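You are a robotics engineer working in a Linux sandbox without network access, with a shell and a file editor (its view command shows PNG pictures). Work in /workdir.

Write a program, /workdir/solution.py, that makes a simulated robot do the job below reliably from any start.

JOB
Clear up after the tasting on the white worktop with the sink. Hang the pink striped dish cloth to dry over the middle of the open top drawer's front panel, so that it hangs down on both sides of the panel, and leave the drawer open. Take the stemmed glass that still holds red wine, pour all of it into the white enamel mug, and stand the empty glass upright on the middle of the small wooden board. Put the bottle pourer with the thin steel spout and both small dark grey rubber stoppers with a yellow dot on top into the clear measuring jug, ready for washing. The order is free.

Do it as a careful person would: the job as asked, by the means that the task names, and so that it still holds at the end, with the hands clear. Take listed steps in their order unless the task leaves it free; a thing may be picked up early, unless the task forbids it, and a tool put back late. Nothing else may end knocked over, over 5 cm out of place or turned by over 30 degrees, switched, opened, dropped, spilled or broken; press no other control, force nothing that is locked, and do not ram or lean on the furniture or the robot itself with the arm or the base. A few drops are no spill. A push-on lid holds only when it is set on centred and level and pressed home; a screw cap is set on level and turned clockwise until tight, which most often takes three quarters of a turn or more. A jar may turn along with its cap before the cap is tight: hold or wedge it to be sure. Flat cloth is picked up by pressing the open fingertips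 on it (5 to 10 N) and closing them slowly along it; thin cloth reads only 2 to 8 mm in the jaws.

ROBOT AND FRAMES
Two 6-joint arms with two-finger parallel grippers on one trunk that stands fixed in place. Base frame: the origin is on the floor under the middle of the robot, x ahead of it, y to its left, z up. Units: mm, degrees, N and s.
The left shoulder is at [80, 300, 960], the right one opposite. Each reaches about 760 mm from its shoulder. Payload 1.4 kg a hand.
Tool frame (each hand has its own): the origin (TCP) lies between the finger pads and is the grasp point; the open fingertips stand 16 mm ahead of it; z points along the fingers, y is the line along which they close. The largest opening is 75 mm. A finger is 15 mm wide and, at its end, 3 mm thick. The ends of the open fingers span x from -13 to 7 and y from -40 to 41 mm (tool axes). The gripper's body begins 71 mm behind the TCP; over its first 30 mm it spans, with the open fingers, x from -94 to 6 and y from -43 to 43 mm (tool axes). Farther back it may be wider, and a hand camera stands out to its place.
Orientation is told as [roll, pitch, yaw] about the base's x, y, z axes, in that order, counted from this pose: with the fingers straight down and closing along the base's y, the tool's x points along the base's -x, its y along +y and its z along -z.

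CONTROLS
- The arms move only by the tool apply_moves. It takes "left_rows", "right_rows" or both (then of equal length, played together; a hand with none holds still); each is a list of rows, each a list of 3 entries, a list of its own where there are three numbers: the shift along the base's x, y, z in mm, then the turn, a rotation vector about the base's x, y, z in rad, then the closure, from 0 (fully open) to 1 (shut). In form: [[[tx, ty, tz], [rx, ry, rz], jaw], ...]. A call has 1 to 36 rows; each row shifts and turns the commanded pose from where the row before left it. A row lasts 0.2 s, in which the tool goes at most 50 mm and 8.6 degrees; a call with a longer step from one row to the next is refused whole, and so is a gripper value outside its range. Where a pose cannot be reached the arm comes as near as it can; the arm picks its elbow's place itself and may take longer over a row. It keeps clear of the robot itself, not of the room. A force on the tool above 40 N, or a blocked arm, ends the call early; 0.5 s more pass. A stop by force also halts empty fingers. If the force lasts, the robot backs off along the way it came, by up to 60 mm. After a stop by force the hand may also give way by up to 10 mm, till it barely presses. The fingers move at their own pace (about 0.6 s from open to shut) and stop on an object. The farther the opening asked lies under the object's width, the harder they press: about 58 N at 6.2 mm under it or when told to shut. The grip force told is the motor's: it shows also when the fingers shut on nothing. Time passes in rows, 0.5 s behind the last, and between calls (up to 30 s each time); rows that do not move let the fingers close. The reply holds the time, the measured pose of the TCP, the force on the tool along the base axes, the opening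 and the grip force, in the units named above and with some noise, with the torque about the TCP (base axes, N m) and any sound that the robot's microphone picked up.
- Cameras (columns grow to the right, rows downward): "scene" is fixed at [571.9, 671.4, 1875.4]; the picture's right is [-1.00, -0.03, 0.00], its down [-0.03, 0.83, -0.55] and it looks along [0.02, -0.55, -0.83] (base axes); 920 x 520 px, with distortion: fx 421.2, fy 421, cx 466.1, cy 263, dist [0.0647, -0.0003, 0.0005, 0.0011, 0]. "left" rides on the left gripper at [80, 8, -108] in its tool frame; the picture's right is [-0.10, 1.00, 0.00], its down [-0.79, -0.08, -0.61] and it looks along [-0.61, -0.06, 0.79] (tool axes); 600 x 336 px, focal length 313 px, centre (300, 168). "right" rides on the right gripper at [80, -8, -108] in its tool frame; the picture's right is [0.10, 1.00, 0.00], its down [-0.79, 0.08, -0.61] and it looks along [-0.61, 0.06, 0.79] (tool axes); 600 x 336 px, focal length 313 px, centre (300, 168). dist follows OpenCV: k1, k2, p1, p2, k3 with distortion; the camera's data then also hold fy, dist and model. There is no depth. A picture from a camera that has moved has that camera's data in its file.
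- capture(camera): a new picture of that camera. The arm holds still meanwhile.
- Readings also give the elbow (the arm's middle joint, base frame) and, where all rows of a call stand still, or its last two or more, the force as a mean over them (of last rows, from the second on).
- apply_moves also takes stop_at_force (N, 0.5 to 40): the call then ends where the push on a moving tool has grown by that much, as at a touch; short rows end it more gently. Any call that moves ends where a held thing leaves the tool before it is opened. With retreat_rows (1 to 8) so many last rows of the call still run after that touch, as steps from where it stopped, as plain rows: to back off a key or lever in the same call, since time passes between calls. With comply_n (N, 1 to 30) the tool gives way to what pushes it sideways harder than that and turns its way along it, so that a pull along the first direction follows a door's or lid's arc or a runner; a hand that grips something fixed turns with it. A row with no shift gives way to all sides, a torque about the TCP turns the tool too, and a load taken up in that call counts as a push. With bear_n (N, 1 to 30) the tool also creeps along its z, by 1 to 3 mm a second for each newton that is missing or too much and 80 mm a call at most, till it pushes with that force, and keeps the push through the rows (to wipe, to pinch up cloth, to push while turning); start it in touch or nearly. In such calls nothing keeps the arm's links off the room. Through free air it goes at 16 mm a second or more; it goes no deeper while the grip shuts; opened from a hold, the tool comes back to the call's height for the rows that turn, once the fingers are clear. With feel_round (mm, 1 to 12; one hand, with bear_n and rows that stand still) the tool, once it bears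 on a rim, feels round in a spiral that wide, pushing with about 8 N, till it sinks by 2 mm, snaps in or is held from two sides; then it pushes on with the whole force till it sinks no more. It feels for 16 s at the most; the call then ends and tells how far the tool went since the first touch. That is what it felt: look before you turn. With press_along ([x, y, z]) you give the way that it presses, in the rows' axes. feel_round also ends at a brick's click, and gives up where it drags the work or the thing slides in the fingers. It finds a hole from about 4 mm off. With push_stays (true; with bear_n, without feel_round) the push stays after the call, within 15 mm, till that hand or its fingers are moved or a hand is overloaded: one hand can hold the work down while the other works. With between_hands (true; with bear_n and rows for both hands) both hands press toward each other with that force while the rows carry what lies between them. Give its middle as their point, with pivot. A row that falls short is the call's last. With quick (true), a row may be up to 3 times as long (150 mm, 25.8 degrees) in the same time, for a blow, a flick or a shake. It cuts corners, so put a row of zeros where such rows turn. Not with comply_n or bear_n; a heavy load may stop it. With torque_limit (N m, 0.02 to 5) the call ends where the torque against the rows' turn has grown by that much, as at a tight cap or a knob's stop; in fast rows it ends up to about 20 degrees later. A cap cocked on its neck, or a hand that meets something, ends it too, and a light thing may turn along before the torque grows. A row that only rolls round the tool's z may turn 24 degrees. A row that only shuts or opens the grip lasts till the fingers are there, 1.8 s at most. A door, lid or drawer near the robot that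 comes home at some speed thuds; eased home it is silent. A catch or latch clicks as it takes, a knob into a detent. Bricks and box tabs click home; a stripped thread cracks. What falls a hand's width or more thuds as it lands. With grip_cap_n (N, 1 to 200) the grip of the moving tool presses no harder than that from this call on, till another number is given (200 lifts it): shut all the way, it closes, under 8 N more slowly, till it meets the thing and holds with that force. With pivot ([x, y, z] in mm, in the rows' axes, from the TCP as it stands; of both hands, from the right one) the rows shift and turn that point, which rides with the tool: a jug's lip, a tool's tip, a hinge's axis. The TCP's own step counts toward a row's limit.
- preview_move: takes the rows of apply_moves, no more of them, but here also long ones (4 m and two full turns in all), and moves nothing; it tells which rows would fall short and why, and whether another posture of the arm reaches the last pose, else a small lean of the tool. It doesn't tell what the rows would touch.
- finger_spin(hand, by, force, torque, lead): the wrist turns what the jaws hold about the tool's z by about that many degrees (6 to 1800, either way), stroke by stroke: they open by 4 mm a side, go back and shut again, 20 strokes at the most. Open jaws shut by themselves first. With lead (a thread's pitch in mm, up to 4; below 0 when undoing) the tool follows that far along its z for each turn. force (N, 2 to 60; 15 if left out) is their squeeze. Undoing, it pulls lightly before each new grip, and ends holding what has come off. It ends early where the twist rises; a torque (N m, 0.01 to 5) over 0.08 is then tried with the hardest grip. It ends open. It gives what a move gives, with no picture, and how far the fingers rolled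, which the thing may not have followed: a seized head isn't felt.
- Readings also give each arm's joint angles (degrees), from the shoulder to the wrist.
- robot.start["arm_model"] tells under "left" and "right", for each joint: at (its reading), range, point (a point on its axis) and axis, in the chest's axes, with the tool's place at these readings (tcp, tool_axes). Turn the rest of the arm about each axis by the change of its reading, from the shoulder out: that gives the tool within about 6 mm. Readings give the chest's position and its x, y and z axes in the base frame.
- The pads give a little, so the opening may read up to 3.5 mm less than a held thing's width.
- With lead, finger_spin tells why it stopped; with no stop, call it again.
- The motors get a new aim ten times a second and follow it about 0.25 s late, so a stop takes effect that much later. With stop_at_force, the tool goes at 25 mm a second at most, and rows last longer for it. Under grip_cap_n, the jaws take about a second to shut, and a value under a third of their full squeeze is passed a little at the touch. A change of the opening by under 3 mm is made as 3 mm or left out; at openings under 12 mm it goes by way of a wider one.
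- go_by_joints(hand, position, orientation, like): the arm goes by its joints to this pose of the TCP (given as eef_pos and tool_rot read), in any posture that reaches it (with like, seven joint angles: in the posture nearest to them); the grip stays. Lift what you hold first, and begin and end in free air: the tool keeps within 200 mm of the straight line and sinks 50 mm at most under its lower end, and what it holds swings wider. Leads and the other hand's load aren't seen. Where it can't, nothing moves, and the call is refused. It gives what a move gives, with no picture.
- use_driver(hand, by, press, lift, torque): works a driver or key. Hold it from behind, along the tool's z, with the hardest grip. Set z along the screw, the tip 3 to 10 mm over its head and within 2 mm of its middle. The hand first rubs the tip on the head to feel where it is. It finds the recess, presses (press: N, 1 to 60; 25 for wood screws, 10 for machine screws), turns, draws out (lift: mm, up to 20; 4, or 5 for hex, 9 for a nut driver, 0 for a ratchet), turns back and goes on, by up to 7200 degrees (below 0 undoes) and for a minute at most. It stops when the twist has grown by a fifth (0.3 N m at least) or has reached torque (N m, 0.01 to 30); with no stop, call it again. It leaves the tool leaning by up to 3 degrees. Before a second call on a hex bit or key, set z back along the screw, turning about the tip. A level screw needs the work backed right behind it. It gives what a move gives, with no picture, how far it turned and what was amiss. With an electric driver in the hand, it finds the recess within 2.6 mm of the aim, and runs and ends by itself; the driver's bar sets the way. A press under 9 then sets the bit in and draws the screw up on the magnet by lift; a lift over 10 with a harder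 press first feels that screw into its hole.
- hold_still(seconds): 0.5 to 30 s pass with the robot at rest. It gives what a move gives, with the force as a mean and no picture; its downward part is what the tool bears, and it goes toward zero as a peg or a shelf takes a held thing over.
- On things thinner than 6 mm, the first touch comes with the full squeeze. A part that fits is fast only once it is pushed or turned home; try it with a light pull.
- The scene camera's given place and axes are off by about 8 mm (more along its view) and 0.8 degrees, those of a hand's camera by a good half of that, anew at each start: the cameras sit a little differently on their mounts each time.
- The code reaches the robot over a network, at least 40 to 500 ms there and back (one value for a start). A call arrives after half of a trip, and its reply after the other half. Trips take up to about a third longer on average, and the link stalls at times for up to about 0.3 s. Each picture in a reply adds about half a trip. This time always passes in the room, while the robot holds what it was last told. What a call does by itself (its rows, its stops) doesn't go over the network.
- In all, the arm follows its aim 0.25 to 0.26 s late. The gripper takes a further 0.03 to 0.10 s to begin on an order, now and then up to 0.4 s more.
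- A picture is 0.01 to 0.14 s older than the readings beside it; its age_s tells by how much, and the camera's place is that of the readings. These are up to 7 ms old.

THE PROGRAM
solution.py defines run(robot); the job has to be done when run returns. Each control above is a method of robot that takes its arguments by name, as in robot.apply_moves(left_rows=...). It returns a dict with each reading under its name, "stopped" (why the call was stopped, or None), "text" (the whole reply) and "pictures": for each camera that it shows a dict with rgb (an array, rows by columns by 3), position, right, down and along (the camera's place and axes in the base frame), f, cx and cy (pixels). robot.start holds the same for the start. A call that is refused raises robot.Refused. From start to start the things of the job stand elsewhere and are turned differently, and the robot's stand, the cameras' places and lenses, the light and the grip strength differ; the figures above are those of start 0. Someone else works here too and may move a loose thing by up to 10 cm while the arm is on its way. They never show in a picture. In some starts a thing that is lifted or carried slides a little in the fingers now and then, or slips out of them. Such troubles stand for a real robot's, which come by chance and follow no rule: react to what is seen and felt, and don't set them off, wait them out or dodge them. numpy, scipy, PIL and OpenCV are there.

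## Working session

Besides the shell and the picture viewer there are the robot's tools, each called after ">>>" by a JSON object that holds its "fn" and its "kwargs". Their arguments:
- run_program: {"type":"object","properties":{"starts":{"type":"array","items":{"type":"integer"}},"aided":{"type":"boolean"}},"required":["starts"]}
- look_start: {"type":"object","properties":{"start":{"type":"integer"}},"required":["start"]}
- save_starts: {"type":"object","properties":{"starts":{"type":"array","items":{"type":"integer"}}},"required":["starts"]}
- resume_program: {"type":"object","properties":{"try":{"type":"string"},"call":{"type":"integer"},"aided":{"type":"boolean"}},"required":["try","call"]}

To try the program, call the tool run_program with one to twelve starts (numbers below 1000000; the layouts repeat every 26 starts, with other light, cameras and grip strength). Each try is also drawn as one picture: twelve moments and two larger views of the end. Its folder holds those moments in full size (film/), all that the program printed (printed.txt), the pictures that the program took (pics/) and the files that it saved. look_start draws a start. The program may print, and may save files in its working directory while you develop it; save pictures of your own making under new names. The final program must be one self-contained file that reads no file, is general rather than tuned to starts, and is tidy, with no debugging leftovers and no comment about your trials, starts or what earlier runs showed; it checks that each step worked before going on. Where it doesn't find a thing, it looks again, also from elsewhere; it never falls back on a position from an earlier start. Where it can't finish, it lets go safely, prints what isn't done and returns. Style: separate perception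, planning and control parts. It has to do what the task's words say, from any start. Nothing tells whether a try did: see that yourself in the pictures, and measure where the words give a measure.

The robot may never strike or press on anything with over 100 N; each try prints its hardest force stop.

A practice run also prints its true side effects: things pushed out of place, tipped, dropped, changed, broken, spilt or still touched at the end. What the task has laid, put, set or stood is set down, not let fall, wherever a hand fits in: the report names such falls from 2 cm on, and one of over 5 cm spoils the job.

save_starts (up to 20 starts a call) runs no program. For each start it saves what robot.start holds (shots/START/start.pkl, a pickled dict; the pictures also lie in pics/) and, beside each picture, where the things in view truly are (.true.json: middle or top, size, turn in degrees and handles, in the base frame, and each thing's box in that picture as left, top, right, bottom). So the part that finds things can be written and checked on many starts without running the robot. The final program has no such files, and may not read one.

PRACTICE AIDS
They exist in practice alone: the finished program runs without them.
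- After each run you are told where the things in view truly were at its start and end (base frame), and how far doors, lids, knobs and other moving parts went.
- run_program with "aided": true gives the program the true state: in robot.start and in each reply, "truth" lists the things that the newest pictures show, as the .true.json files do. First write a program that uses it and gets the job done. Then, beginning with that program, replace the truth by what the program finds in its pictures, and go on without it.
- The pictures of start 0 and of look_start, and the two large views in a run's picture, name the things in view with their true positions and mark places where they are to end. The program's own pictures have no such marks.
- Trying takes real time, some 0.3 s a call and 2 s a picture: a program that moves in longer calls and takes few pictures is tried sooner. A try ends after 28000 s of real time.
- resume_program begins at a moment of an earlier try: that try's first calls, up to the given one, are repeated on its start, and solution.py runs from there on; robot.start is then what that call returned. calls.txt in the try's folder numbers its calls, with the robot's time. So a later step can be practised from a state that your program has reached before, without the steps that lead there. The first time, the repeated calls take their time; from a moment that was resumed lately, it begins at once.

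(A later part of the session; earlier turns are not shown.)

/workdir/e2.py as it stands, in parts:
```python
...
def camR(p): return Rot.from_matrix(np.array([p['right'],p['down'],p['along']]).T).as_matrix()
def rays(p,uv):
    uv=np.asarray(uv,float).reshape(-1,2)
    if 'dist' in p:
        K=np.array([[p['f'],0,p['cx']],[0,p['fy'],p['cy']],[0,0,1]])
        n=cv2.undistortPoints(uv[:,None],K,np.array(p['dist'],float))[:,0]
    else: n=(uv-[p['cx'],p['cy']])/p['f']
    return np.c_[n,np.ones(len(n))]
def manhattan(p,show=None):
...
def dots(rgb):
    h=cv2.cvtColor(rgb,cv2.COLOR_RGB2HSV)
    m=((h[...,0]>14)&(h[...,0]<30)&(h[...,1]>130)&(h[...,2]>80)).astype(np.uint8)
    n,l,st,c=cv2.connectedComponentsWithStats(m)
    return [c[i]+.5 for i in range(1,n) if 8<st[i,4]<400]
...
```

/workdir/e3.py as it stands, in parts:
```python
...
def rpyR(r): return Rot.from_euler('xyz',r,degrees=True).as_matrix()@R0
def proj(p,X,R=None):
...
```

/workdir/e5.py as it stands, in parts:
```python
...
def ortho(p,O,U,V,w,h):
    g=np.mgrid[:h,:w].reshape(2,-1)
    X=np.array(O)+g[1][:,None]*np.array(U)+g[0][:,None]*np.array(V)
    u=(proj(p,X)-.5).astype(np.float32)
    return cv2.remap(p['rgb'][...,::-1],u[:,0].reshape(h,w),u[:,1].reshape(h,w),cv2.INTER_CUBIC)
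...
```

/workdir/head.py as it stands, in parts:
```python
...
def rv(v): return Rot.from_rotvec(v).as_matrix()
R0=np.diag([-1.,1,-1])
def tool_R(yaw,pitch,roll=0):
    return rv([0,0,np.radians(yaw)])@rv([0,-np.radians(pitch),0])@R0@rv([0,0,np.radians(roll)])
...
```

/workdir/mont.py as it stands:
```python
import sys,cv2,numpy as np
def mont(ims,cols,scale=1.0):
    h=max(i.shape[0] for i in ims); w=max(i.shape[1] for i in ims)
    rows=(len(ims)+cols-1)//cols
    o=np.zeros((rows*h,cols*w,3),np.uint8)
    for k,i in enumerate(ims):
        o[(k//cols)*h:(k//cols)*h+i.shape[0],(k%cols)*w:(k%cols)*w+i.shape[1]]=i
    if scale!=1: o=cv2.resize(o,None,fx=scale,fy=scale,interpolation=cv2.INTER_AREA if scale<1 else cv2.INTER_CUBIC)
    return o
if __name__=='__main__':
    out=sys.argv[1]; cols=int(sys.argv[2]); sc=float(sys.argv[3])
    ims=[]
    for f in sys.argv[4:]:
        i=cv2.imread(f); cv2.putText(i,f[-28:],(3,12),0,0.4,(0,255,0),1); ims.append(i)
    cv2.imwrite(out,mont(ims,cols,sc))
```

View /workdir/v/a.png

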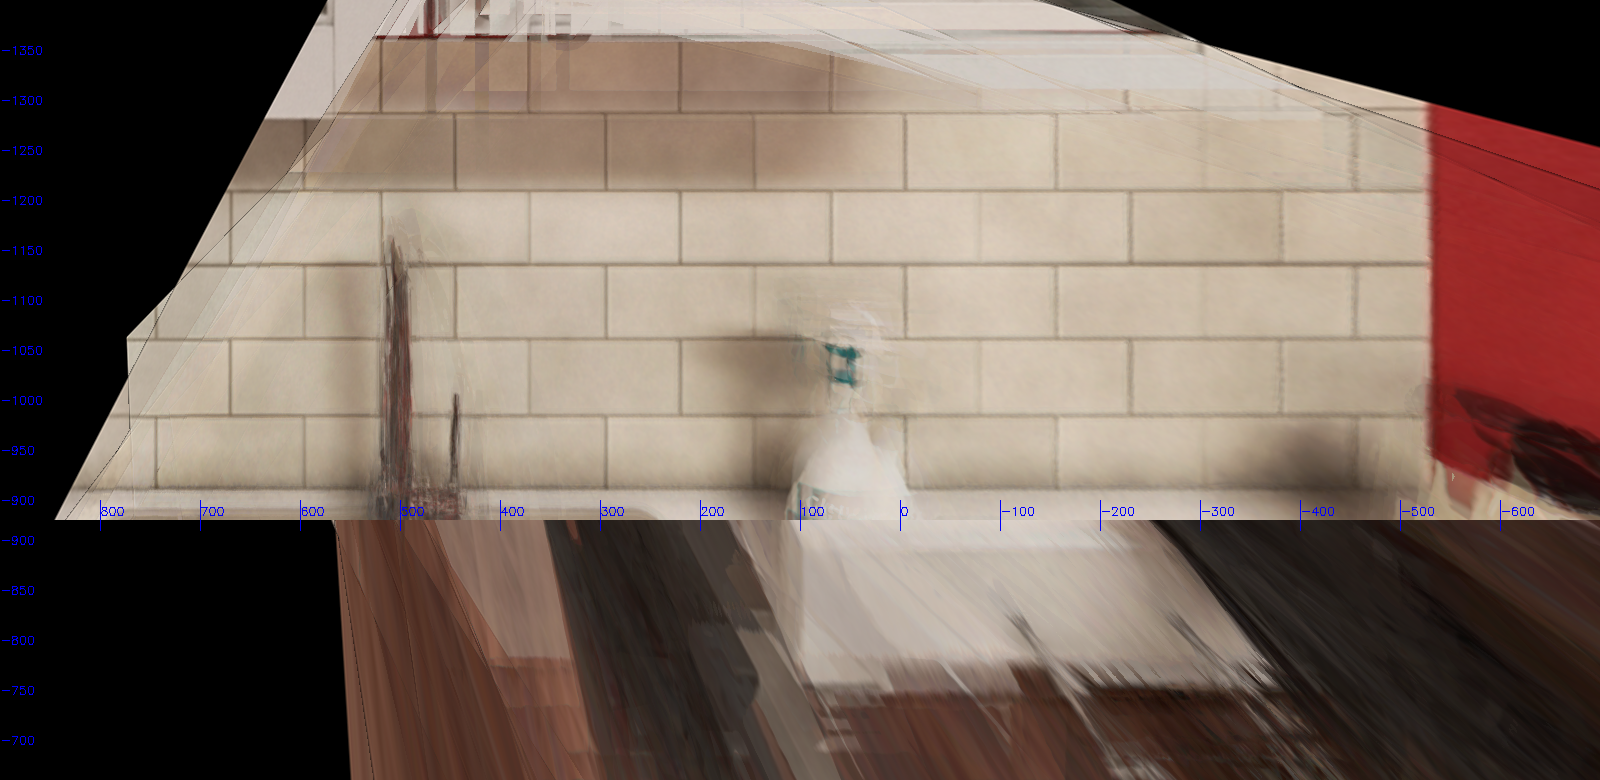

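```bash
cd /workdir; cat > gt.py <<'E'
import pickle,numpy as np,sys,cv2
from e3 import *
WX=1198
LINES=[([WX,-530,910+75*k],[WX,1300,910+75*k]) for k in range(1,7)]
for k in range(-7,16):
    for r in range(6):
        if (k+r)%2==0 or k==-7: LINES.append(([WX,-5+75*k,910+75*r],[WX,-5+75*k,985+75*r]))
LINES+=[([575,-530,910],[575,1300,910]),([670,260,912],[670,800,912]),([680,250,912],[1170,250,912])]
LINES=np.array(LINES,float)
def segs(p):
    g=cv2.cvtColor(p['rgb'],cv2.COLOR_RGB2GRAY)
    S=cv2.createLineSegmentDetector().detect(g)[0][:,0]+0.5
    ln=np.hypot(S[:,0]-S[:,2],S[:,1]-S[:,3]); k=ln>10
    return rays(p,S[k,:2]),rays(p,S[k,2:]),ln[k]
def line_res(C,R,a,b,idx=None,tol=8,f=313):
    A=(LINES[:,0]-C)@R; B=(LINES[:,1]-C)@R
    n=np.cross(A,B); n/=np.linalg.norm(n[:,:2],axis=1)[:,None]
    if idx is None:
        ea=a@n.T*f; eb=b@n.T*f
        m=(a+b)/2
        u=np.einsum('ijk,jk->ij',np.cross(A[None],m[:,None]),n); v=np.einsum('ijk,jk->ij',np.cross(m[:,None],B[None]),n)
        L=np.linalg.norm(a-b,axis=1)[:,None]*f
        cost=np.where((u>0)&(v>0)&(np.abs(ea-eb)<1.5+0.04*L),np.maximum(abs(ea),abs(eb)),1e9)
        j=cost.argmin(1); i=np.where(cost.min(1)<tol)[0]
        return i,j[i]
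    i,j=idx
    return np.r_[(a[i]*n[j]).sum(1),(b[i]*n[j]).sum(1)]*f
def fit_pose(p,truth):
    R,ev=manhattan(p); C=np.array(p['position'],float); a,b,ln=segs(p); R00=R
    D=np.array(dots(p['rgb']) or [[-99,-99]])
    st=[np.array(t['centre'])+[0,0,17] for t in truth if t['name']=='vacuum stopper']
    x=np.zeros(6)
    for tol in (12,8,5,3,3):
        Cc,Rc=C+x[:3],rv(np.radians(x[3:]))@R
        idx=line_res(Cc,Rc,a,b,tol=tol,f=p['f']); obs=[]
        for X in st:
            u=proj(dict(p,position=Cc),X,Rc)[0]; k=np.linalg.norm(D-u,axis=1).argmin()
            if np.linalg.norm(D[k]-u)<tol*2: obs.append((X,D[k]))
        w=np.tile(np.sqrt(ln[idx[0]]/40),2)
        def f(x):
            Cc,Rc=C+x[:3],rv(np.radians(x[3:]))@R
            return np.concatenate([line_res(Cc,Rc,a,b,idx,f=p['f'])*w]+[proj(dict(p,position=Cc),X,Rc)[0]-u for X,u in obs]+[x[:3]/15,x[3:]/1])
        o=least_squares(f,x,loss='soft_l1',f_scale=1.0); x=o.x
    cov=np.linalg.inv(o.jac.T@o.jac)
    return C+x[:3],rv(np.radians(x[3:]))@R,np.sqrt(np.diag(cov)),len(idx[0]),len(obs)
if __name__=='__main__':
  for fn in sys.argv[1:]:
    L=pickle.load(open(fn+'/log.pkl','rb')); out=[]
    print(fn)
    for r in L:
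        if not r['pictures']: q=r; continue
        c,p=list(r['pictures'].items())[0]
        if c=='scene': continue
        C,R,sd,n,k=fit_pose(p,r['truth'])
        t=np.array(q[c+'_eef_pos']); T=rpyR(q[c+'_tool_rot']); dR=R@camR(p).T
        w=np.degrees(Rot.from_matrix(dR).as_rotvec())
        out.append(dict(hand=c,q=q[c+'_joint angles'],t=t,T=T,C=C,R=R,sd=sd,C0=p['position'],R0=camR(p)))
        print(c[0],t.round(),'rot(tool)',w@T,'tcp err',C+dR@(t-p['position'])-t,'sd',sd[:3].round(),n,k)
    pickle.dump(out,open(fn+'/gt.pkl','wb'))
E
python3 gt.py runs/005_start9 runs/005_start2; python3 gt.py runs/005_start3 runs/005_start5 >/dev/null
```

```text
runs/005_start9
l [ 403.  299. 1094.] rot(tool) [ 0.3 -6.2 -0.9] tcp err [-1.8 -5.8 11.6] sd [1. 1. 2.] 81 2
l [ 416.  202. 1088.] rot(tool) [-0.9 -6.  -0.6] tcp err [ -4.5 -10.8  11. ] sd [2. 1. 3.] 65 2
l [ 419.  376. 1092.] rot(tool) [ 0.9 -6.2 -0.9] tcp err [-1.1 -0.9  9.4] sd [1. 1. 2.] 103 2
l [539. 286. 997.] rot(tool) [ 0.4 -6.  -1.1] tcp err [-5.1 -4.2 14.8] sd [1. 1. 1.] 107 2
l [ 484.  285. 1012.] rot(tool) [ 0.4 -6.  -1.1] tcp err [-4.7 -4.8 17.6] sd [1. 1. 1.] 134 2
l [ 541.  223. 1014.] rot(tool) [-0.1 -6.1 -0.7] tcp err [-10.3  -5.3  22.1] sd [1. 2. 4.] 140 0
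l [ 542.  222. 1008.] rot(tool) [-0.  -6.2 -0.4] tcp err [-15.6  -3.6  23.7] sd [2. 2. 5.] 144 0
l [ 522.  222. 1195.] rot(tool) [ 0.2 -6.3 -0.3] tcp err [-18.7  -2.2  23.8] sd [3. 3. 9.] 45 0
l [ 700.  121. 1198.] rot(tool) [ 0.6 -9.5 -0.5] tcp err [-16.5  -2.4   3.6] sd [14. 15. 12.] 6 0
l [ 703.  121. 1194.] rot(tool) [-4.8 -2.6 -0.8] tcp err [-25.1  -0.8  21.6] sd [4. 3. 5.] 50 0
l [ 704.  118. 1191.] rot(tool) [-4.2  2.4 -1.1] tcp err [-30.7  72.8 -45.6] sd [5. 4. 8.] 43 0
l [ 700.  119. 1199.] rot(tool) [ 0.3 -6.3 -0.2] tcp err [-25.5  -3.4  15.7] sd [4. 3. 8.] 38 0
l [ 703.  118. 1192.] rot(tool) [ 5.4 -3.   0.1] tcp err [-23.9  -2.6  25.5] sd [2. 2. 5.] 83 0
l [ 703.  118. 1191.] rot(tool) [ 2.5  0.5 -0.8] tcp err [-22.5  -3.1 -12. ] sd [ 4.  8. 12.] 48 0
l [ 660.   41. 1192.] rot(tool) [ 0.  -7.9 -0.2] tcp err [-25.4  -3.   24.2] sd [ 4.  4. 10.] 31 0
l [ 678.   23. 1046.] rot(tool) [-0.2  0.6 -0.1] tcp err [-31.    2.7 -28.6] sd [2. 3. 4.] 91 0
l [ 561.   60. 1148.] rot(tool) [ 0.8 -7.  -1.8] tcp err [-13.6   0.7  10.7] sd [ 3.  9. 11.] 51 0
l [ 504.  300. 1170.] rot(tool) [ 0.1 -4.6 -0.9] tcp err [-7.3 -5.8 12.7] sd [1. 1. 4.] 185 0
l [ 577.  447. 1150.] rot(tool) [ 0.1 -5.4 -0.6] tcp err [-12.3  -2.   27.3] sd [1. 2. 5.] 152 0
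l [ 404.  301. 1102.] rot(tool) [ 0.3 -6.2 -1. ] tcp err [-1.  -5.1  9.9] sd [1. 1. 2.] 89 2
r [ 352. -230. 1074.] rot(tool) [-0.8  3.3  2.4] tcp err [-2.7  0.6 -1.5] sd [ 9. 11.  8.] 14 1
r [ 497. -220. 1032.] rot(tool) [-0.4  3.4  2.4] tcp err [-8.6  6.1 -2.7] sd [1. 3. 2.] 42 0
r [ 559. -206.  977.] rot(tool) [-0.   3.2  2.1] tcp err [-7.6  0.1 -2.9] sd [2. 3. 2.] 40 0
r [ 383. -207.  977.] rot(tool) [-0.2  3.3  2.4] tcp err [-3.4 -2.1  1.5] sd [10. 13.  7.] 7 0
r [ 420.  -52. 1093.] rot(tool) [-0.1  3.8  2.5] tcp err [-7.1 -5.6 -5.4] sd [2. 3. 3.] 49 0
runs/005_start2
l [ 401.  301. 1096.] rot(tool) [0.3 2.1 2.5] tcp err [ -0.6  -4.  -10.8] sd [2. 1. 3.] 44 2
l [ 418.  203. 1090.] rot(tool) [0.5 2.3 2.4] tcp err [  1.2  -1.  -12.6] sd [2. 1. 3.] 35 2
l [ 417.  378. 1090.] rot(tool) [0.5 2.2 2.7] tcp err [  2.2  -7.7 -12. ] sd [2. 1. 3.] 59 2
l [539. 287. 993.] rot(tool) [0.3 2.6 2.5] tcp err [ -0.2  -2.3 -10.9] sd [1. 1. 1.] 53 2
l [ 481.  286. 1007.] rot(tool) [0.3 2.6 2.6] tcp err [  1.9  -2.6 -12.2] sd [1. 1. 1.] 69 2
l [ 540.  223. 1016.] rot(tool) [0.3 2.6 2.8] tcp err [  7.3  -3.2 -13.9] sd [1. 1. 1.] 105 2
l [ 542.  220. 1006.] rot(tool) [0.5 2.7 2.9] tcp err [ 10.4  -3.7 -14.4] sd [1. 1. 0.] 122 2
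l [ 523.  221. 1191.] rot(tool) [0.4 2.9 2.8] tcp err [ 11.3  -5.3 -11.1] sd [2. 3. 7.] 90 0
l [ 699.  125. 1212.] rot(tool) [0.6 5.2 3.1] tcp err [ 17.8  -4.  -32.1] sd [2. 3. 5.] 70 0
l [ 704.  121. 1189.] rot(tool) [3.4 1.2 3.2] tcp err [ 14.   -3.3 -16.8] sd [3. 3. 5.] 49 0
l [ 704.  118. 1190.] rot(tool) [ 3.4 -1.6  3.3] tcp err [ 14.4  -5.3 -19.5] sd [3. 3. 5.] 53 0
l [ 698.  118. 1204.] rot(tool) [0.5 2.9 3. ] tcp err [  9.2  -8.4 -16.4] sd [2. 3. 4.] 58 0
l [ 703.  118. 1189.] rot(tool) [-2.3  1.9  2.9] tcp err [ 14.2  -4.5 -15. ] sd [1. 2. 3.] 92 0
l [ 703.  118. 1190.] rot(tool) [-2.9 -1.   2.7] tcp err [ 18.2  -0.8 -16.5] sd [2. 2. 4.] 90 0
l [ 661.   42. 1192.] rot(tool) [0.1 3.2 3.1] tcp err [  9.5  -7.1 -20.4] sd [2. 3. 6.] 66 0
l [ 682.   20. 1052.] rot(tool) [0.3 2.9 3. ] tcp err [ 13.4  -2.6 -14.2] sd [2. 3. 4.] 87 0
l [ 557.   60. 1170.] rot(tool) [0.2 4.7 3.1] tcp err [  8.3  -2.8 -33.8] sd [2. 4. 7.] 84 0
l [ 502.  301. 1176.] rot(tool) [0.5 2.9 2.8] tcp err [ 7.1 -4.5 -9.3] sd [1. 1. 4.] 149 0
l [ 577.  448. 1153.] rot(tool) [0.5 2.5 2.3] tcp err [  8.8  -7.2 -14.3] sd [1. 2. 4.] 136 0
l [ 404.  302. 1100.] rot(tool) [0.6 2.4 2.6] tcp err [  0.5  -2.5 -10. ] sd [2. 1. 3.] 44 2
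r [ 351. -230. 1076.] rot(tool) [ 1.3 -3.3 -1.4] tcp err [ 17.1  10.1 -21.7] sd [ 3. 12.  3.] 15 2
r [ 498. -222. 1031.] rot(tool) [ 1.9 -1.  -0.5] tcp err [-3.9  2.   3.8] sd [1. 2. 2.] 43 0
r [ 560. -208.  976.] rot(tool) [ 1.8 -1.5 -0.9] tcp err [ 6.  -6.2 -3.2] sd [3. 3. 3.] 53 0
r [ 385. -206.  978.] rot(tool) [ 1.9 -1.6 -0.7] tcp err [-0.5 -0.8  1.6] sd [10. 13.  7.] 9 0
r [ 422.  -50. 1092.] rot(tool) [ 2.3 -0.9 -0.5] tcp err [-3.   0.1  4.3] sd [1. 2. 2.] 75 0
```

```bash
cd /workdir; cat > gt2.py <<'E'
from gt import *
np.set_printoptions(precision=2,suppress=True,linewidth=170)
def load(fn,hand):
    s=int(fn.split('start')[-1].strip('/'))%26
    A=Arm(pickle.load(open(f'shots/{s}/start.pkl','rb')),hand)
    L=pickle.load(open(fn+'/log.pkl','rb')); V=[]
    for r in L:
        if not r['pictures']: q=r; continue
        c,p=list(r['pictures'].items())[0]
        if c!=hand: continue
        qq=np.array(q[c+'_joint angles'])[A.k]
        t,T,J,P=A.fk(qq,True)
        com=t+T@[-44,0,-130]
        ax=J[3:].T/200
        tau=np.array([np.cross(com-P[i],[0,0,-1])@ax[i] for i in range(6)])/300
        V.append(dict(p=p,q=qq,t=t,T=T,tau=tau,seg=segs(p),D=np.array(dots(p['rgb']) or [[-99,-99]]),st=[np.array(t['centre'])+[0,0,17] for t in r['truth'] if t['name']=='vacuum stopper'],rd=np.array(q[c+'_eef_pos'])))
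    return A,V
def pose(A,v,x):
    t,T=A.fk(v['q']+x[:6]+x[12:18]*v['tau']); dR=T@v['T'].T
    R=dR@camR(v['p'])@rv(np.radians(x[9:12]))
    return t+dR@(v['p']['position']-v['t'])+T@x[6:9],R
SD=np.r_[1,1,1,4,4,4,[3]*3,[.4]*3,[1.]*6]
def fit(A,V):
    x=np.zeros(18)
    Rs=[manhattan(v['p'])[0] for v in V[:6]]
    x=least_squares(lambda x:np.concatenate([np.degrees(Rot.from_matrix(pose(A,v,x)[1]@R.T).as_rotvec())/.3 for v,R in zip(V,Rs)]+[x/SD*np.r_[3,3,3,[1]*9,[10]*6]]),x,loss='cauchy').x
    for tol in (8,5,3,3):
        for v in V:
            C,R=pose(A,v,x); a,b,ln=v['seg']; v['idx']=line_res(C,R,a,b,tol=tol,f=v['p']['f']); v['obs']=[]
            v['w']=np.tile(np.sqrt(ln[v['idx'][0]]/100),2)
            for X in v['st']:
                u=proj(dict(v['p'],position=C),X,R)[0]; k=np.linalg.norm(v['D']-u,axis=1).argmin()
                if np.linalg.norm(v['D'][k]-u)<tol*1.5: v['obs'].append((X,v['D'][k]))
        def res(v,C,R):
            return np.concatenate([line_res(C,R,*v['seg'][:2],v['idx'],f=v['p']['f'])*v['w']]+[proj(dict(v['p'],position=C),X,R)[0]-u for X,u in v['obs']])
        x=least_squares(lambda x:np.concatenate([res(v,*pose(A,v,x)) for v in V]+[x/SD]),x,loss='soft_l1').x
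    out=[]
    for v in V:
        C,R=pose(A,v,x)
        o=least_squares(lambda y:np.r_[res(v,C+y[:3],rv(np.radians(y[3:]))@R),y[:3]/4,y[3:]/.5],np.zeros(6),loss='soft_l1')
        out.append(o.x); v['C']=C+o.x[:3]; v['R']=rv(np.radians(o.x[3:]))@R
    return x,np.array(out)
if __name__=='__main__':
  for fn in sys.argv[1:]:
    for h in('left','right'):
        A,V=load(fn,h); x,o=fit(A,V)
        print(fn,h,'dq',x[:6],'mount',x[6:12],'sag',x[12:]); print('    resid rms',np.sqrt((o**2).mean(0)),'max',abs(o).max(0))
        pickle.dump([dict(p=v['p'],C=v['C'],R=v['R'],q=v['q']) for v in V],open(f'{fn}/gt_{h}.pkl','wb'))
E
time python3 gt2.py runs/005_start*
```

```text
runs/005_start2 left dq [-0.21  1.15 -1.85  2.3  -0.46 -2.77] mount [-1.2  -4.01  9.92 -0.18 -0.16  0.01] sag [ 0.    0.14  0.27  2.7  -0.17 -0.  ]
    resid rms [1.8  1.36 0.99 0.12 0.12 0.12] max [3.16 3.43 2.93 0.28 0.24 0.2 ]
runs/005_start2 right dq [ 0.5  -0.72  0.37 -0.87  2.19 -0.06] mount [ 2.86  2.23 -1.18 -0.05 -0.05 -0.12] sag [-0.    0.06  0.02  1.07  0.01 -0.  ]
    resid rms [1.3  0.93 0.66 0.12 0.07 0.07] max [2.61 1.27 1.33 0.21 0.12 0.11]
runs/005_start3 left dq [ 0.33  3.45 -6.91  5.53  1.04 -2.36] mount [-3.59 -0.58  5.49  0.2  -0.03  0.07] sag [-0.   -0.06  2.71  1.16 -0.   -0.01]
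    resid rms [2.53 1.8  0.98 0.19 0.14 0.1 ] max [5.86 3.54 1.96 0.65 0.26 0.16]
runs/005_start3 right dq [ 0.12 -1.26  0.39 -0.75  0.49  1.2 ] mount [ 1.49  2.76  6.3   0.13 -0.17 -0.29] sag [-0.    0.41 -0.81  1.29  0.01  0.  ]
    resid rms [1.13 0.72 1.16 0.11 0.12 0.08] max [1.85 1.18 1.83 0.23 0.18 0.12]
runs/005_start5 left dq [-0.72 -2.51  2.03 -1.39 -1.62 -0.83] mount [-3.11 -4.93  7.57  0.24 -0.15 -0.23] sag [ 0.    0.66 -0.4   2.27  0.29  0.  ]
    resid rms [1.48 1.3  0.71 0.17 0.08 0.1 ] max [4.5  3.57 1.71 0.34 0.24 0.2 ]
runs/005_start5 right dq [ 0.08 -0.08  0.26 -0.28 -0.19 -0.01] mount [ 0.02  2.53 -3.52 -0.05 -0.12 -0.21] sag [ 0.    0.18 -0.52  0.34  0.01  0.  ]
    resid rms [1.18 0.58 0.49 0.11 0.09 0.08] max [2.33 1.2  1.04 0.23 0.14 0.16]
runs/005_start9 left dq [-0.3  -7.27  6.5  -5.6  -0.47  1.1 ] mount [ 1.23 -4.59 -1.98 -0.1  -0.21  0.38] sag [ 0.    1.72 -1.55  0.35 -0.21  0.  ]
    resid rms [3.22 1.78 1.65 0.28 0.16 0.1 ] max [9.75 5.61 5.95 1.09 0.49 0.24]
runs/005_start9 right dq [-5.19 -1.12  0.25  3.25 -1.63 -2.66] mount [-0.14 -0.56  0.61  0.01 -0.03 -0.03] sag [ 0.   -0.37  0.72 -0.12 -0.    0.  ]
    resid rms [0.96 0.51 0.18 0.06 0.05 0.19] max [1.22 0.76 0.25 0.13 0.07 0.35]
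real	1m16.145s
user	1m28.482s
sys	0m1.067s
```

```bash
cd /workdir; python3 - <<'E'
s=open('gt2.py').read()
s=s.replace("+T@x[6:9],R","+T@x[6:9]+x[18:21],R").replace("[1.]*6]","[1.]*6,[20]*3]").replace("np.zeros(18)","np.zeros(21)").replace("[10]*6]","[10]*6,[1]*3]")
s=s.replace("for v,R in zip(V,Rs)]+[","for v,R in zip(V,Rs)]+[(A.fk(A.at+x[:6])[0]-A.tcp+x[18:])/3]+[")
s=s.replace("'sag',x[12:])","'sag',x[12:18],'base',x[18:],'home',A.fk(A.at+x[:6])[0]-A.tcp+x[18:])").replace("in('left','right')","in('left',)")
open('gt2.py','w').write(s)
E
time python3 gt2.py runs/005_start*
```

```text
runs/005_start2 left dq [-0.09 -0.46  0.55  2.83 -0.43 -2.69] mount [ 3.91 -4.54 10.17 -0.8  -0.05  0.07] sag [-0.    0.34 -0.05  0.65  0.01  0.  ] base [10.96  0.05  6.66] home [-3.2   1.29  9.65]
    resid rms [1.21 1.13 1.06 0.14 0.13 0.13] max [4.19 2.41 2.22 0.29 0.3  0.25]
runs/005_start3 left dq [ 0.72 -1.5  -0.5   5.85  1.2  -2.18] mount [ 0.72 -2.18  3.46 -0.42  0.11  0.1 ] sag [ 0.    0.71  1.17 -0.56 -0.19 -0.  ] base [24.04  1.48  0.78] home [ 4.19  2.57 15.78]
    resid rms [1.87 1.25 1.42 0.23 0.16 0.11] max [4.58 3.79 4.03 0.6  0.38 0.18]
runs/005_start5 left dq [-0.68 -2.09  2.88 -1.9  -1.64 -0.9 ] mount [ 0.93 -5.85 10.74 -0.15 -0.02 -0.26] sag [ 0.    0.6  -0.46  2.09  0.1   0.01] base [-1.53  1.3  12.73] home [-6.56  1.12 12.79]
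    resid rms [1.73 1.11 1.33 0.16 0.13 0.12] max [4.96 3.37 2.91 0.34 0.28 0.34]
runs/005_start9 left dq [-0.49 -1.48  0.74 -5.9  -0.4   0.6 ] mount [ 2.09 -4.26 -2.47  0.02 -0.13 -0.02] sag [ 0.    0.68 -0.06 -0.15 -0.33 -0.  ] base [-22.08  -2.55   4.85] home [ 0.68 -1.22  7.91]
    resid rms [1.84 1.19 1.46 0.25 0.14 0.11] max [4.63 3.07 5.27 1.   0.49 0.24]
real	0m59.904s
user	1m8.719s
sys	0m1.051s
```

```bash
cd /workdir; cat > e7.py <<'E'
from e5 import *
from mont import mont
def view(run,k,c,w,h,sc,z0=900):
    v=pickle.load(open(f'runs/{run}/gt_left.pkl','rb'))[k]
    p=dict(v['p'],position=v['C']); p['right'],p['down'],p['along']=v['R'].T
    d=np.array([c[0],c[1],0])-v['C']; d[2]=0; d/=np.linalg.norm(d); r=np.array([d[1],-d[0],0])
    im=ortho(p,np.array([c[0],c[1],z0+h])-r*w/2,r/sc,np.array([0,0,-1/sc]),int(w*sc),int(h*sc))
    im=np.ascontiguousarray((255*(im/255.)**.8).astype(np.uint8))
    for z in range(0,h,10):
        cv2.line(im,(0,int((h-z)*sc)),(8,int((h-z)*sc)),(255,0,0)); cv2.putText(im,str(z0+z-910),(8,int((h-z)*sc)+4),0,.35,(255,0,0))
    for u in range(-(w//20)*10,w//2,10): cv2.line(im,(int((u+w/2)*sc),0),(int((u+w/2)*sc),8+8*(u==0)),(255,0,0))
    print(v['C'].round())
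    return im
if __name__=='__main__':
  ims=[view('005_start2',3,(610,280),60,100,5),view('005_start2',4,(610,280),60,100,5),view('005_start2',3,(687,310),60,100,5),view('005_start2',5,(687,310),60,100,5),view('005_start3',4,(687,310),60,100,5),view('005_start3',5,(687,310),60,100,5)]
  a=np.hstack(ims)
  ims=[view('005_start2',5,(650,200),90,175,4),view('005_start2',6,(650,200),90,175,4),view('005_start3',6,(650,200),90,175,4),view('005_start5',2,(629,460),180,175,4)]
  b=np.hstack(ims)
  cv2.imwrite('v/a.png',np.vstack([a,b]))
E
python3 e7.py
```

```text
[ 415.  295. 1031.]
[ 355.  295. 1035.]
[ 415.  295. 1031.]
[418. 252. 991.]
[ 357.  298. 1037.]
[421. 255. 989.]
[418. 252. 991.]
[429. 250. 951.]
[428. 253. 948.]
[ 304.  357. 1151.]
```

View /workdir/v/a.png

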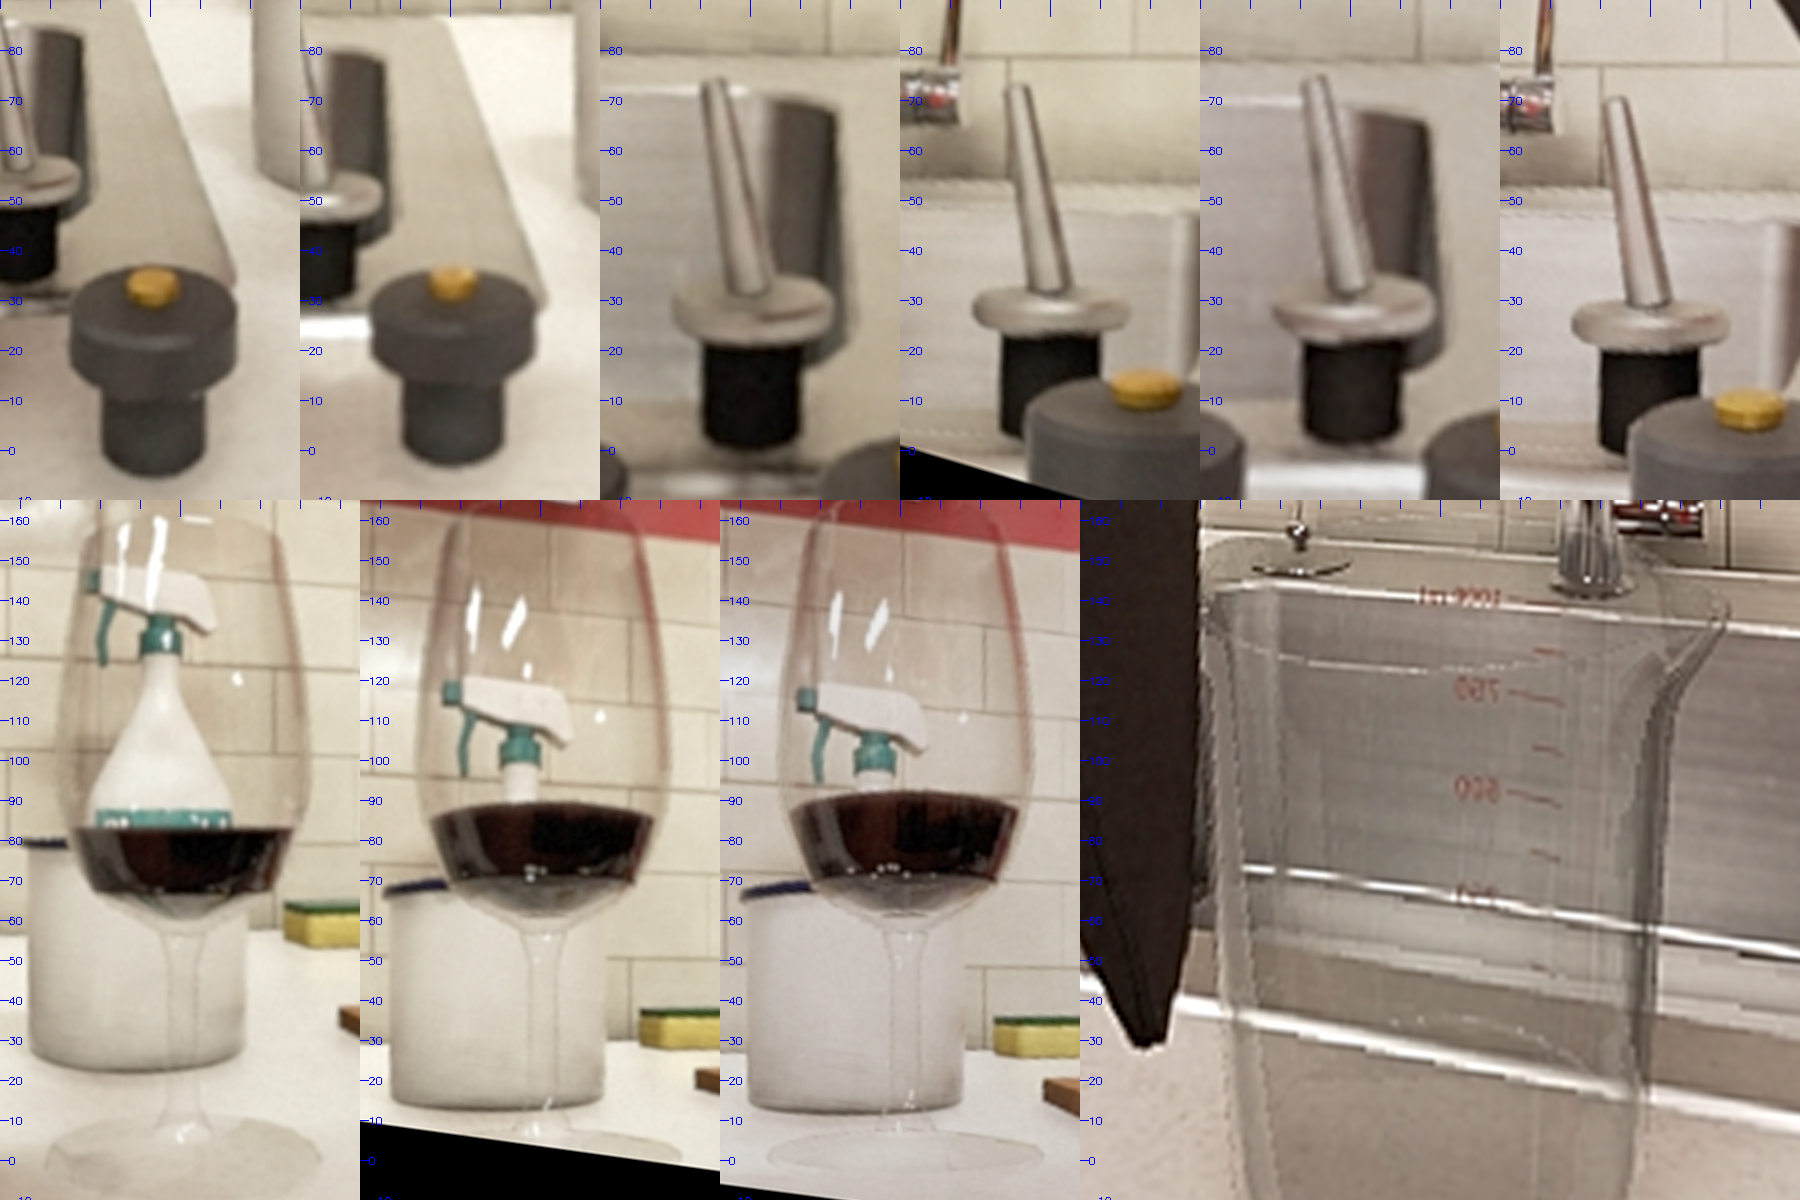

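```bash
cd /workdir; cat > e8.py <<'E'
from gt import *
np.set_printoptions(precision=2,suppress=True,linewidth=170)
P=[([400,300,1000],(0,10)),([400,300,1100],(0,22)),([420,200,1090],(-25,25)),([420,380,1090],(15,25)),([540,285,990],(0,35)),([480,285,1010],(0,40)),([540,220,1010],(-10,60)),([540,220,1010],(-10,75)),
        ([520,220,1200],(-10,80)),([700,120,1200],(-15,85)),([700,120,1200],(-15,85,60)),([700,120,1200],(-15,85,110)),([700,120,1200],(-15,85,0)),([700,120,1200],(-15,85,-60)),([700,120,1200],(-15,85,-110)),
        ([660,40,1190],(-22,80)),([680,20,1030],(-25,75)),([560,60,1150],(-25,55)),([500,300,1180],(0,50)),([580,450,1150],(15,58)),([400,300,1100],(0,22))]
for s in (2,):
    A=Arm(pickle.load(open(f'shots/{s}/start.pkl','rb')),'left')
    L=pickle.load(open(f'runs/005_start{s}/log.pkl','rb'))
    M=[(r,L[i+1]) for i,r in enumerate(L) if not r['pictures']]; qp=A.at
    for (p,o),(r,nx) in zip(P,M):
        q=np.array(r['left_joint angles'])[A.k]; t,T=A.fk(q)
        qc,e=A.ik(np.array(p,float),tool_R(*o),q)
        d=''
        if nx['pictures']:
            d=(nx['pictures']['left']['position']-r['left_eef_pos']-rpyR(r['left_tool_rot'])@[80,8,-108]).round(1)
        print((t-r['left_eef_pos']).round(1),'ik',round(e),'move',(qc-qp).round(),'lag',(q-qc).round(1),'drift',d); qp=qc
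E
python3 e8.py
```

```text
[ 0.1 -0.1  0.1] ik 0 move [  0. -11. -12.  13.  -0.   0.] lag [-0.2  0.8  0.4 -0.4  0.1 -0.2] drift 
[ 0.1 -0.1  0. ] ik 0 move [ -0.  -5. -17.  10.  -0.  -0.] lag [-0.1  0.5  0.5 -0.3  0.  -0.1] drift [ 1.2 -0.7 -0.7]
[ 0.1 -0.3  0.1] ik 0 move [15.  4. -2. -5. -4. -9.] lag [-0.2 -0.5  0.6 -0.   0.2  0.2] drift [ 1.7 -0.6 -0.3]
[ 0.1 -0.2 -0.3] ik 0 move [-27.  -1.   2.  -1.   5.  12.] lag [ 0.1 -1.1  1.4 -0.6 -0.3 -0.6] drift [ 0.9 -0.5 -0.5]
[-0.2 -0.5 -0.7] ik 0 move [ 14.  11.  13. -33.   0.  -1.] lag [-0.2 -0.2 -0.4  0.6  0.   0.4] drift [ 1.2 -0.8 -0.4]
[ 0.2 -0.1 -0.6] ik 0 move [  0. -18.  20.  -7.   0.   0.] lag [-0.2  1.  -0.6  0.4 -0.1  0. ] drift [ 1.3 -0.6 -0.4]
[-0.  -0.3 -0.3] ik 0 move [  7.   1.  11. -32.  -2.  -2.] lag [-0.2 -0.7 -0.1  0.1  0.4  0.3] drift [ 0.9 -1.3 -1.1]
[ 0.1 -0.2 -0.8] ik 0 move [ -0.  -3.  17. -28.  -0.   0.] lag [ 0.1  0.8 -0.7  0.9  0.4  0.1] drift [ 1.1 -0.3 -0.2]
[ 0.1  0.  -0. ] ik 0 move [  1. -10. -30.  35.   1.   0.] lag [-0.3  0.5  1.  -0.7 -0.2  0. ] drift [ 1.3 -0.6 -0.4]
[-0.1 -0.5  0. ] ik 0 move [  6.  51. -64.   8.   1.   0.] lag [-0.3 -0.9  0.3 -1.1 -0.   0.1] drift [ 0.7 -0.9 -4.1]
[-0.  -0.   0.1] ik 0 move [  4.  -5.  13.  -9.   4. -60.] lag [-0.3  1.  -0.3  0.4 -0.4  0.3] drift [ 1.1 -0.6 -0.3]
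[ 0.1 -0.  -0.1] ik 0 move [  0.  -4.  15. -11.   0. -50.] lag [ 0.   1.1 -0.2  0.   0.   0.3] drift [ 1.3 -0.2 -0.6]
[ 0.3  0.1 -0.1] ik 0 move [ -5.   8. -29.  20.  -5. 110.] lag [ 0.3  0.  -0.8  0.5  0.3 -0.4] drift [ 1.3 -0.4 -0.2]
[0.  0.1 0.3] ik 0 move [-4. -5. 14. -9. -4. 60.] lag [ 0.2  0.9 -0.3  0.5  0.2 -0.6] drift [ 1.3 -0.5 -0.1]
[ 0.2  0.1 -0.7] ik 0 move [ -0.  -4.  15. -11.  -0.  50.] lag [ 0.1  0.9 -0.2  0.4  0.1 -0.7] drift [ 1.2  0.4 -0.8]
[ 0.   0.1 -0.1] ik 0 move [  13.   10.  -34.   29.    6. -109.] lag [-0.3 -0.  -0.1 -0.1 -0.3  0.2] drift [ 1.2 -0.8 -1. ]
[ 0.1 -0.3 -0.1] ik 0 move [  0.  -1.  35. -29.  -3.  -1.] lag [ 0.1 -0.6 -2.1  0.8  0.8  0.1] drift [ 1.1 -0.5 -2.6]
[-0.2 -0.3 -0.1] ik 0 move [  2.  -6. -37.  62.   2.   1.] lag [ 0.1 -1.7 -0.1 -1.1 -0.2 -0.3] drift [ 0.   0.5 -1.4]
[-0.1  0.1 -0.2] ik 0 move [-26. -26.  29.   2.  -1.  -0.] lag [ 0.   0.7 -0.1  0.1  0.3  0. ] drift [ 1.4 -0.3 -0.7]
[ 0.2  0.4 -0.2] ik 0 move [-16.  13.  -4. -17.  -1.  -1.] lag [ 0.2 -0.8  0.5  0.2  0.2 -0.3] drift [ 1.6 -0.4 -0.5]
[-0.   0.   0.4] ik 0 move [ 16. -16.  16.  36.   1.   1.] lag [-0.3  1.1 -1.5  0.4 -0.2 -0.7] drift [ 0.4 -0.8 -0.6]
```

```bash
cd /workdir; cat > e9.py <<'E'
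from gt import *
from mont import mont
np.set_printoptions(precision=2,suppress=True,linewidth=170)
ims=[];out={'left':[],'right':[]}
for s in range(26):
    d=pickle.load(open(f'shots/{s}/start.pkl','rb'))
    for h in('left','right'):
        p=d['pictures'][h]; T=rpyR(d[h+'_tool_rot']); t=np.array(d[h+'_eef_pos'])
        g=cv2.resize(p['rgb'].max(2),None,fx=4,fy=4,interpolation=cv2.INTER_CUBIC)
        row=[p['f'],*((p['position']-t)@T)]
        for sg in(-1,1):
            u=proj(p,t+T@[5,39*sg,16])[0]*4; x,y=u.astype(int)
            w=g[y-100:y+120,x-100:x+100]; m=(w<70).astype(np.uint8)
            m=cv2.morphologyEx(m,cv2.MORPH_OPEN,np.ones((5,5)))
            n,l=cv2.connectedComponents(m); k=np.bincount(l[-1],minlength=2)[1:].argmax()+1
            yy,xx=np.nonzero(l==k); top=yy.min(); uv=(np.array([xx[yy<top+10].mean()+x-100,top+y-100])+.5)/4
            v=(camR(p)@rays(p,uv)[0])@T; c=(p['position']-t)@T
            row+=list((c+v*(16-c[2])/v[2])[:2])
            if s in(0,2,9) : ims.append(cv2.resize(p['rgb'][y//4-25:y//4+50,x//4-37:x//4+38,::-1],None,fx=4,fy=4,interpolation=cv2.INTER_CUBIC))
        out[h].append(row)
for h in out:
    a=np.array(out[h]); print(h,np.median(a,0),a.std(0),a[:,0].min(),a[:,0].max(),'span',np.median(a[:,7]-a[:,5]),np.std(a[:,7]-a[:,5]))
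print(np.array(out['left'])[[0,2,3,5,9]])
cv2.imwrite('v/a.png',mont(ims,6))
E
python3 e9.py
```

```text
left [ 313.4    79.73    8.49 -107.35    5.43  -38.25    5.91   40.56] [0.   0.64 0.69 0.26 3.3  2.37 3.1  3.29] 313.4 313.4 span 78.85307339064552 2.5911483141473934
right [ 313.4    79.15   -7.78 -108.16    5.97  -38.91    6.     39.24] [0.   0.68 0.75 0.18 3.62 3.34 3.65 4.52] 313.4 313.4 span 78.80084159615241 6.040511805672347
[[ 313.4    79.31    8.52 -107.3     8.11  -38.63    8.25   36.9 ]
 [ 313.4    78.76    7.36 -107.75    0.15  -38.73   -0.34   46.31]
 [ 313.4    79.88    8.47 -107.3     7.69  -40.84    7.11   40.19]
 [ 313.4    80.93    7.83 -107.41    4.63  -36.58    4.11   45.91]
 [ 313.4    78.4     7.86 -107.34    5.49  -35.69    5.7    42.76]]
```

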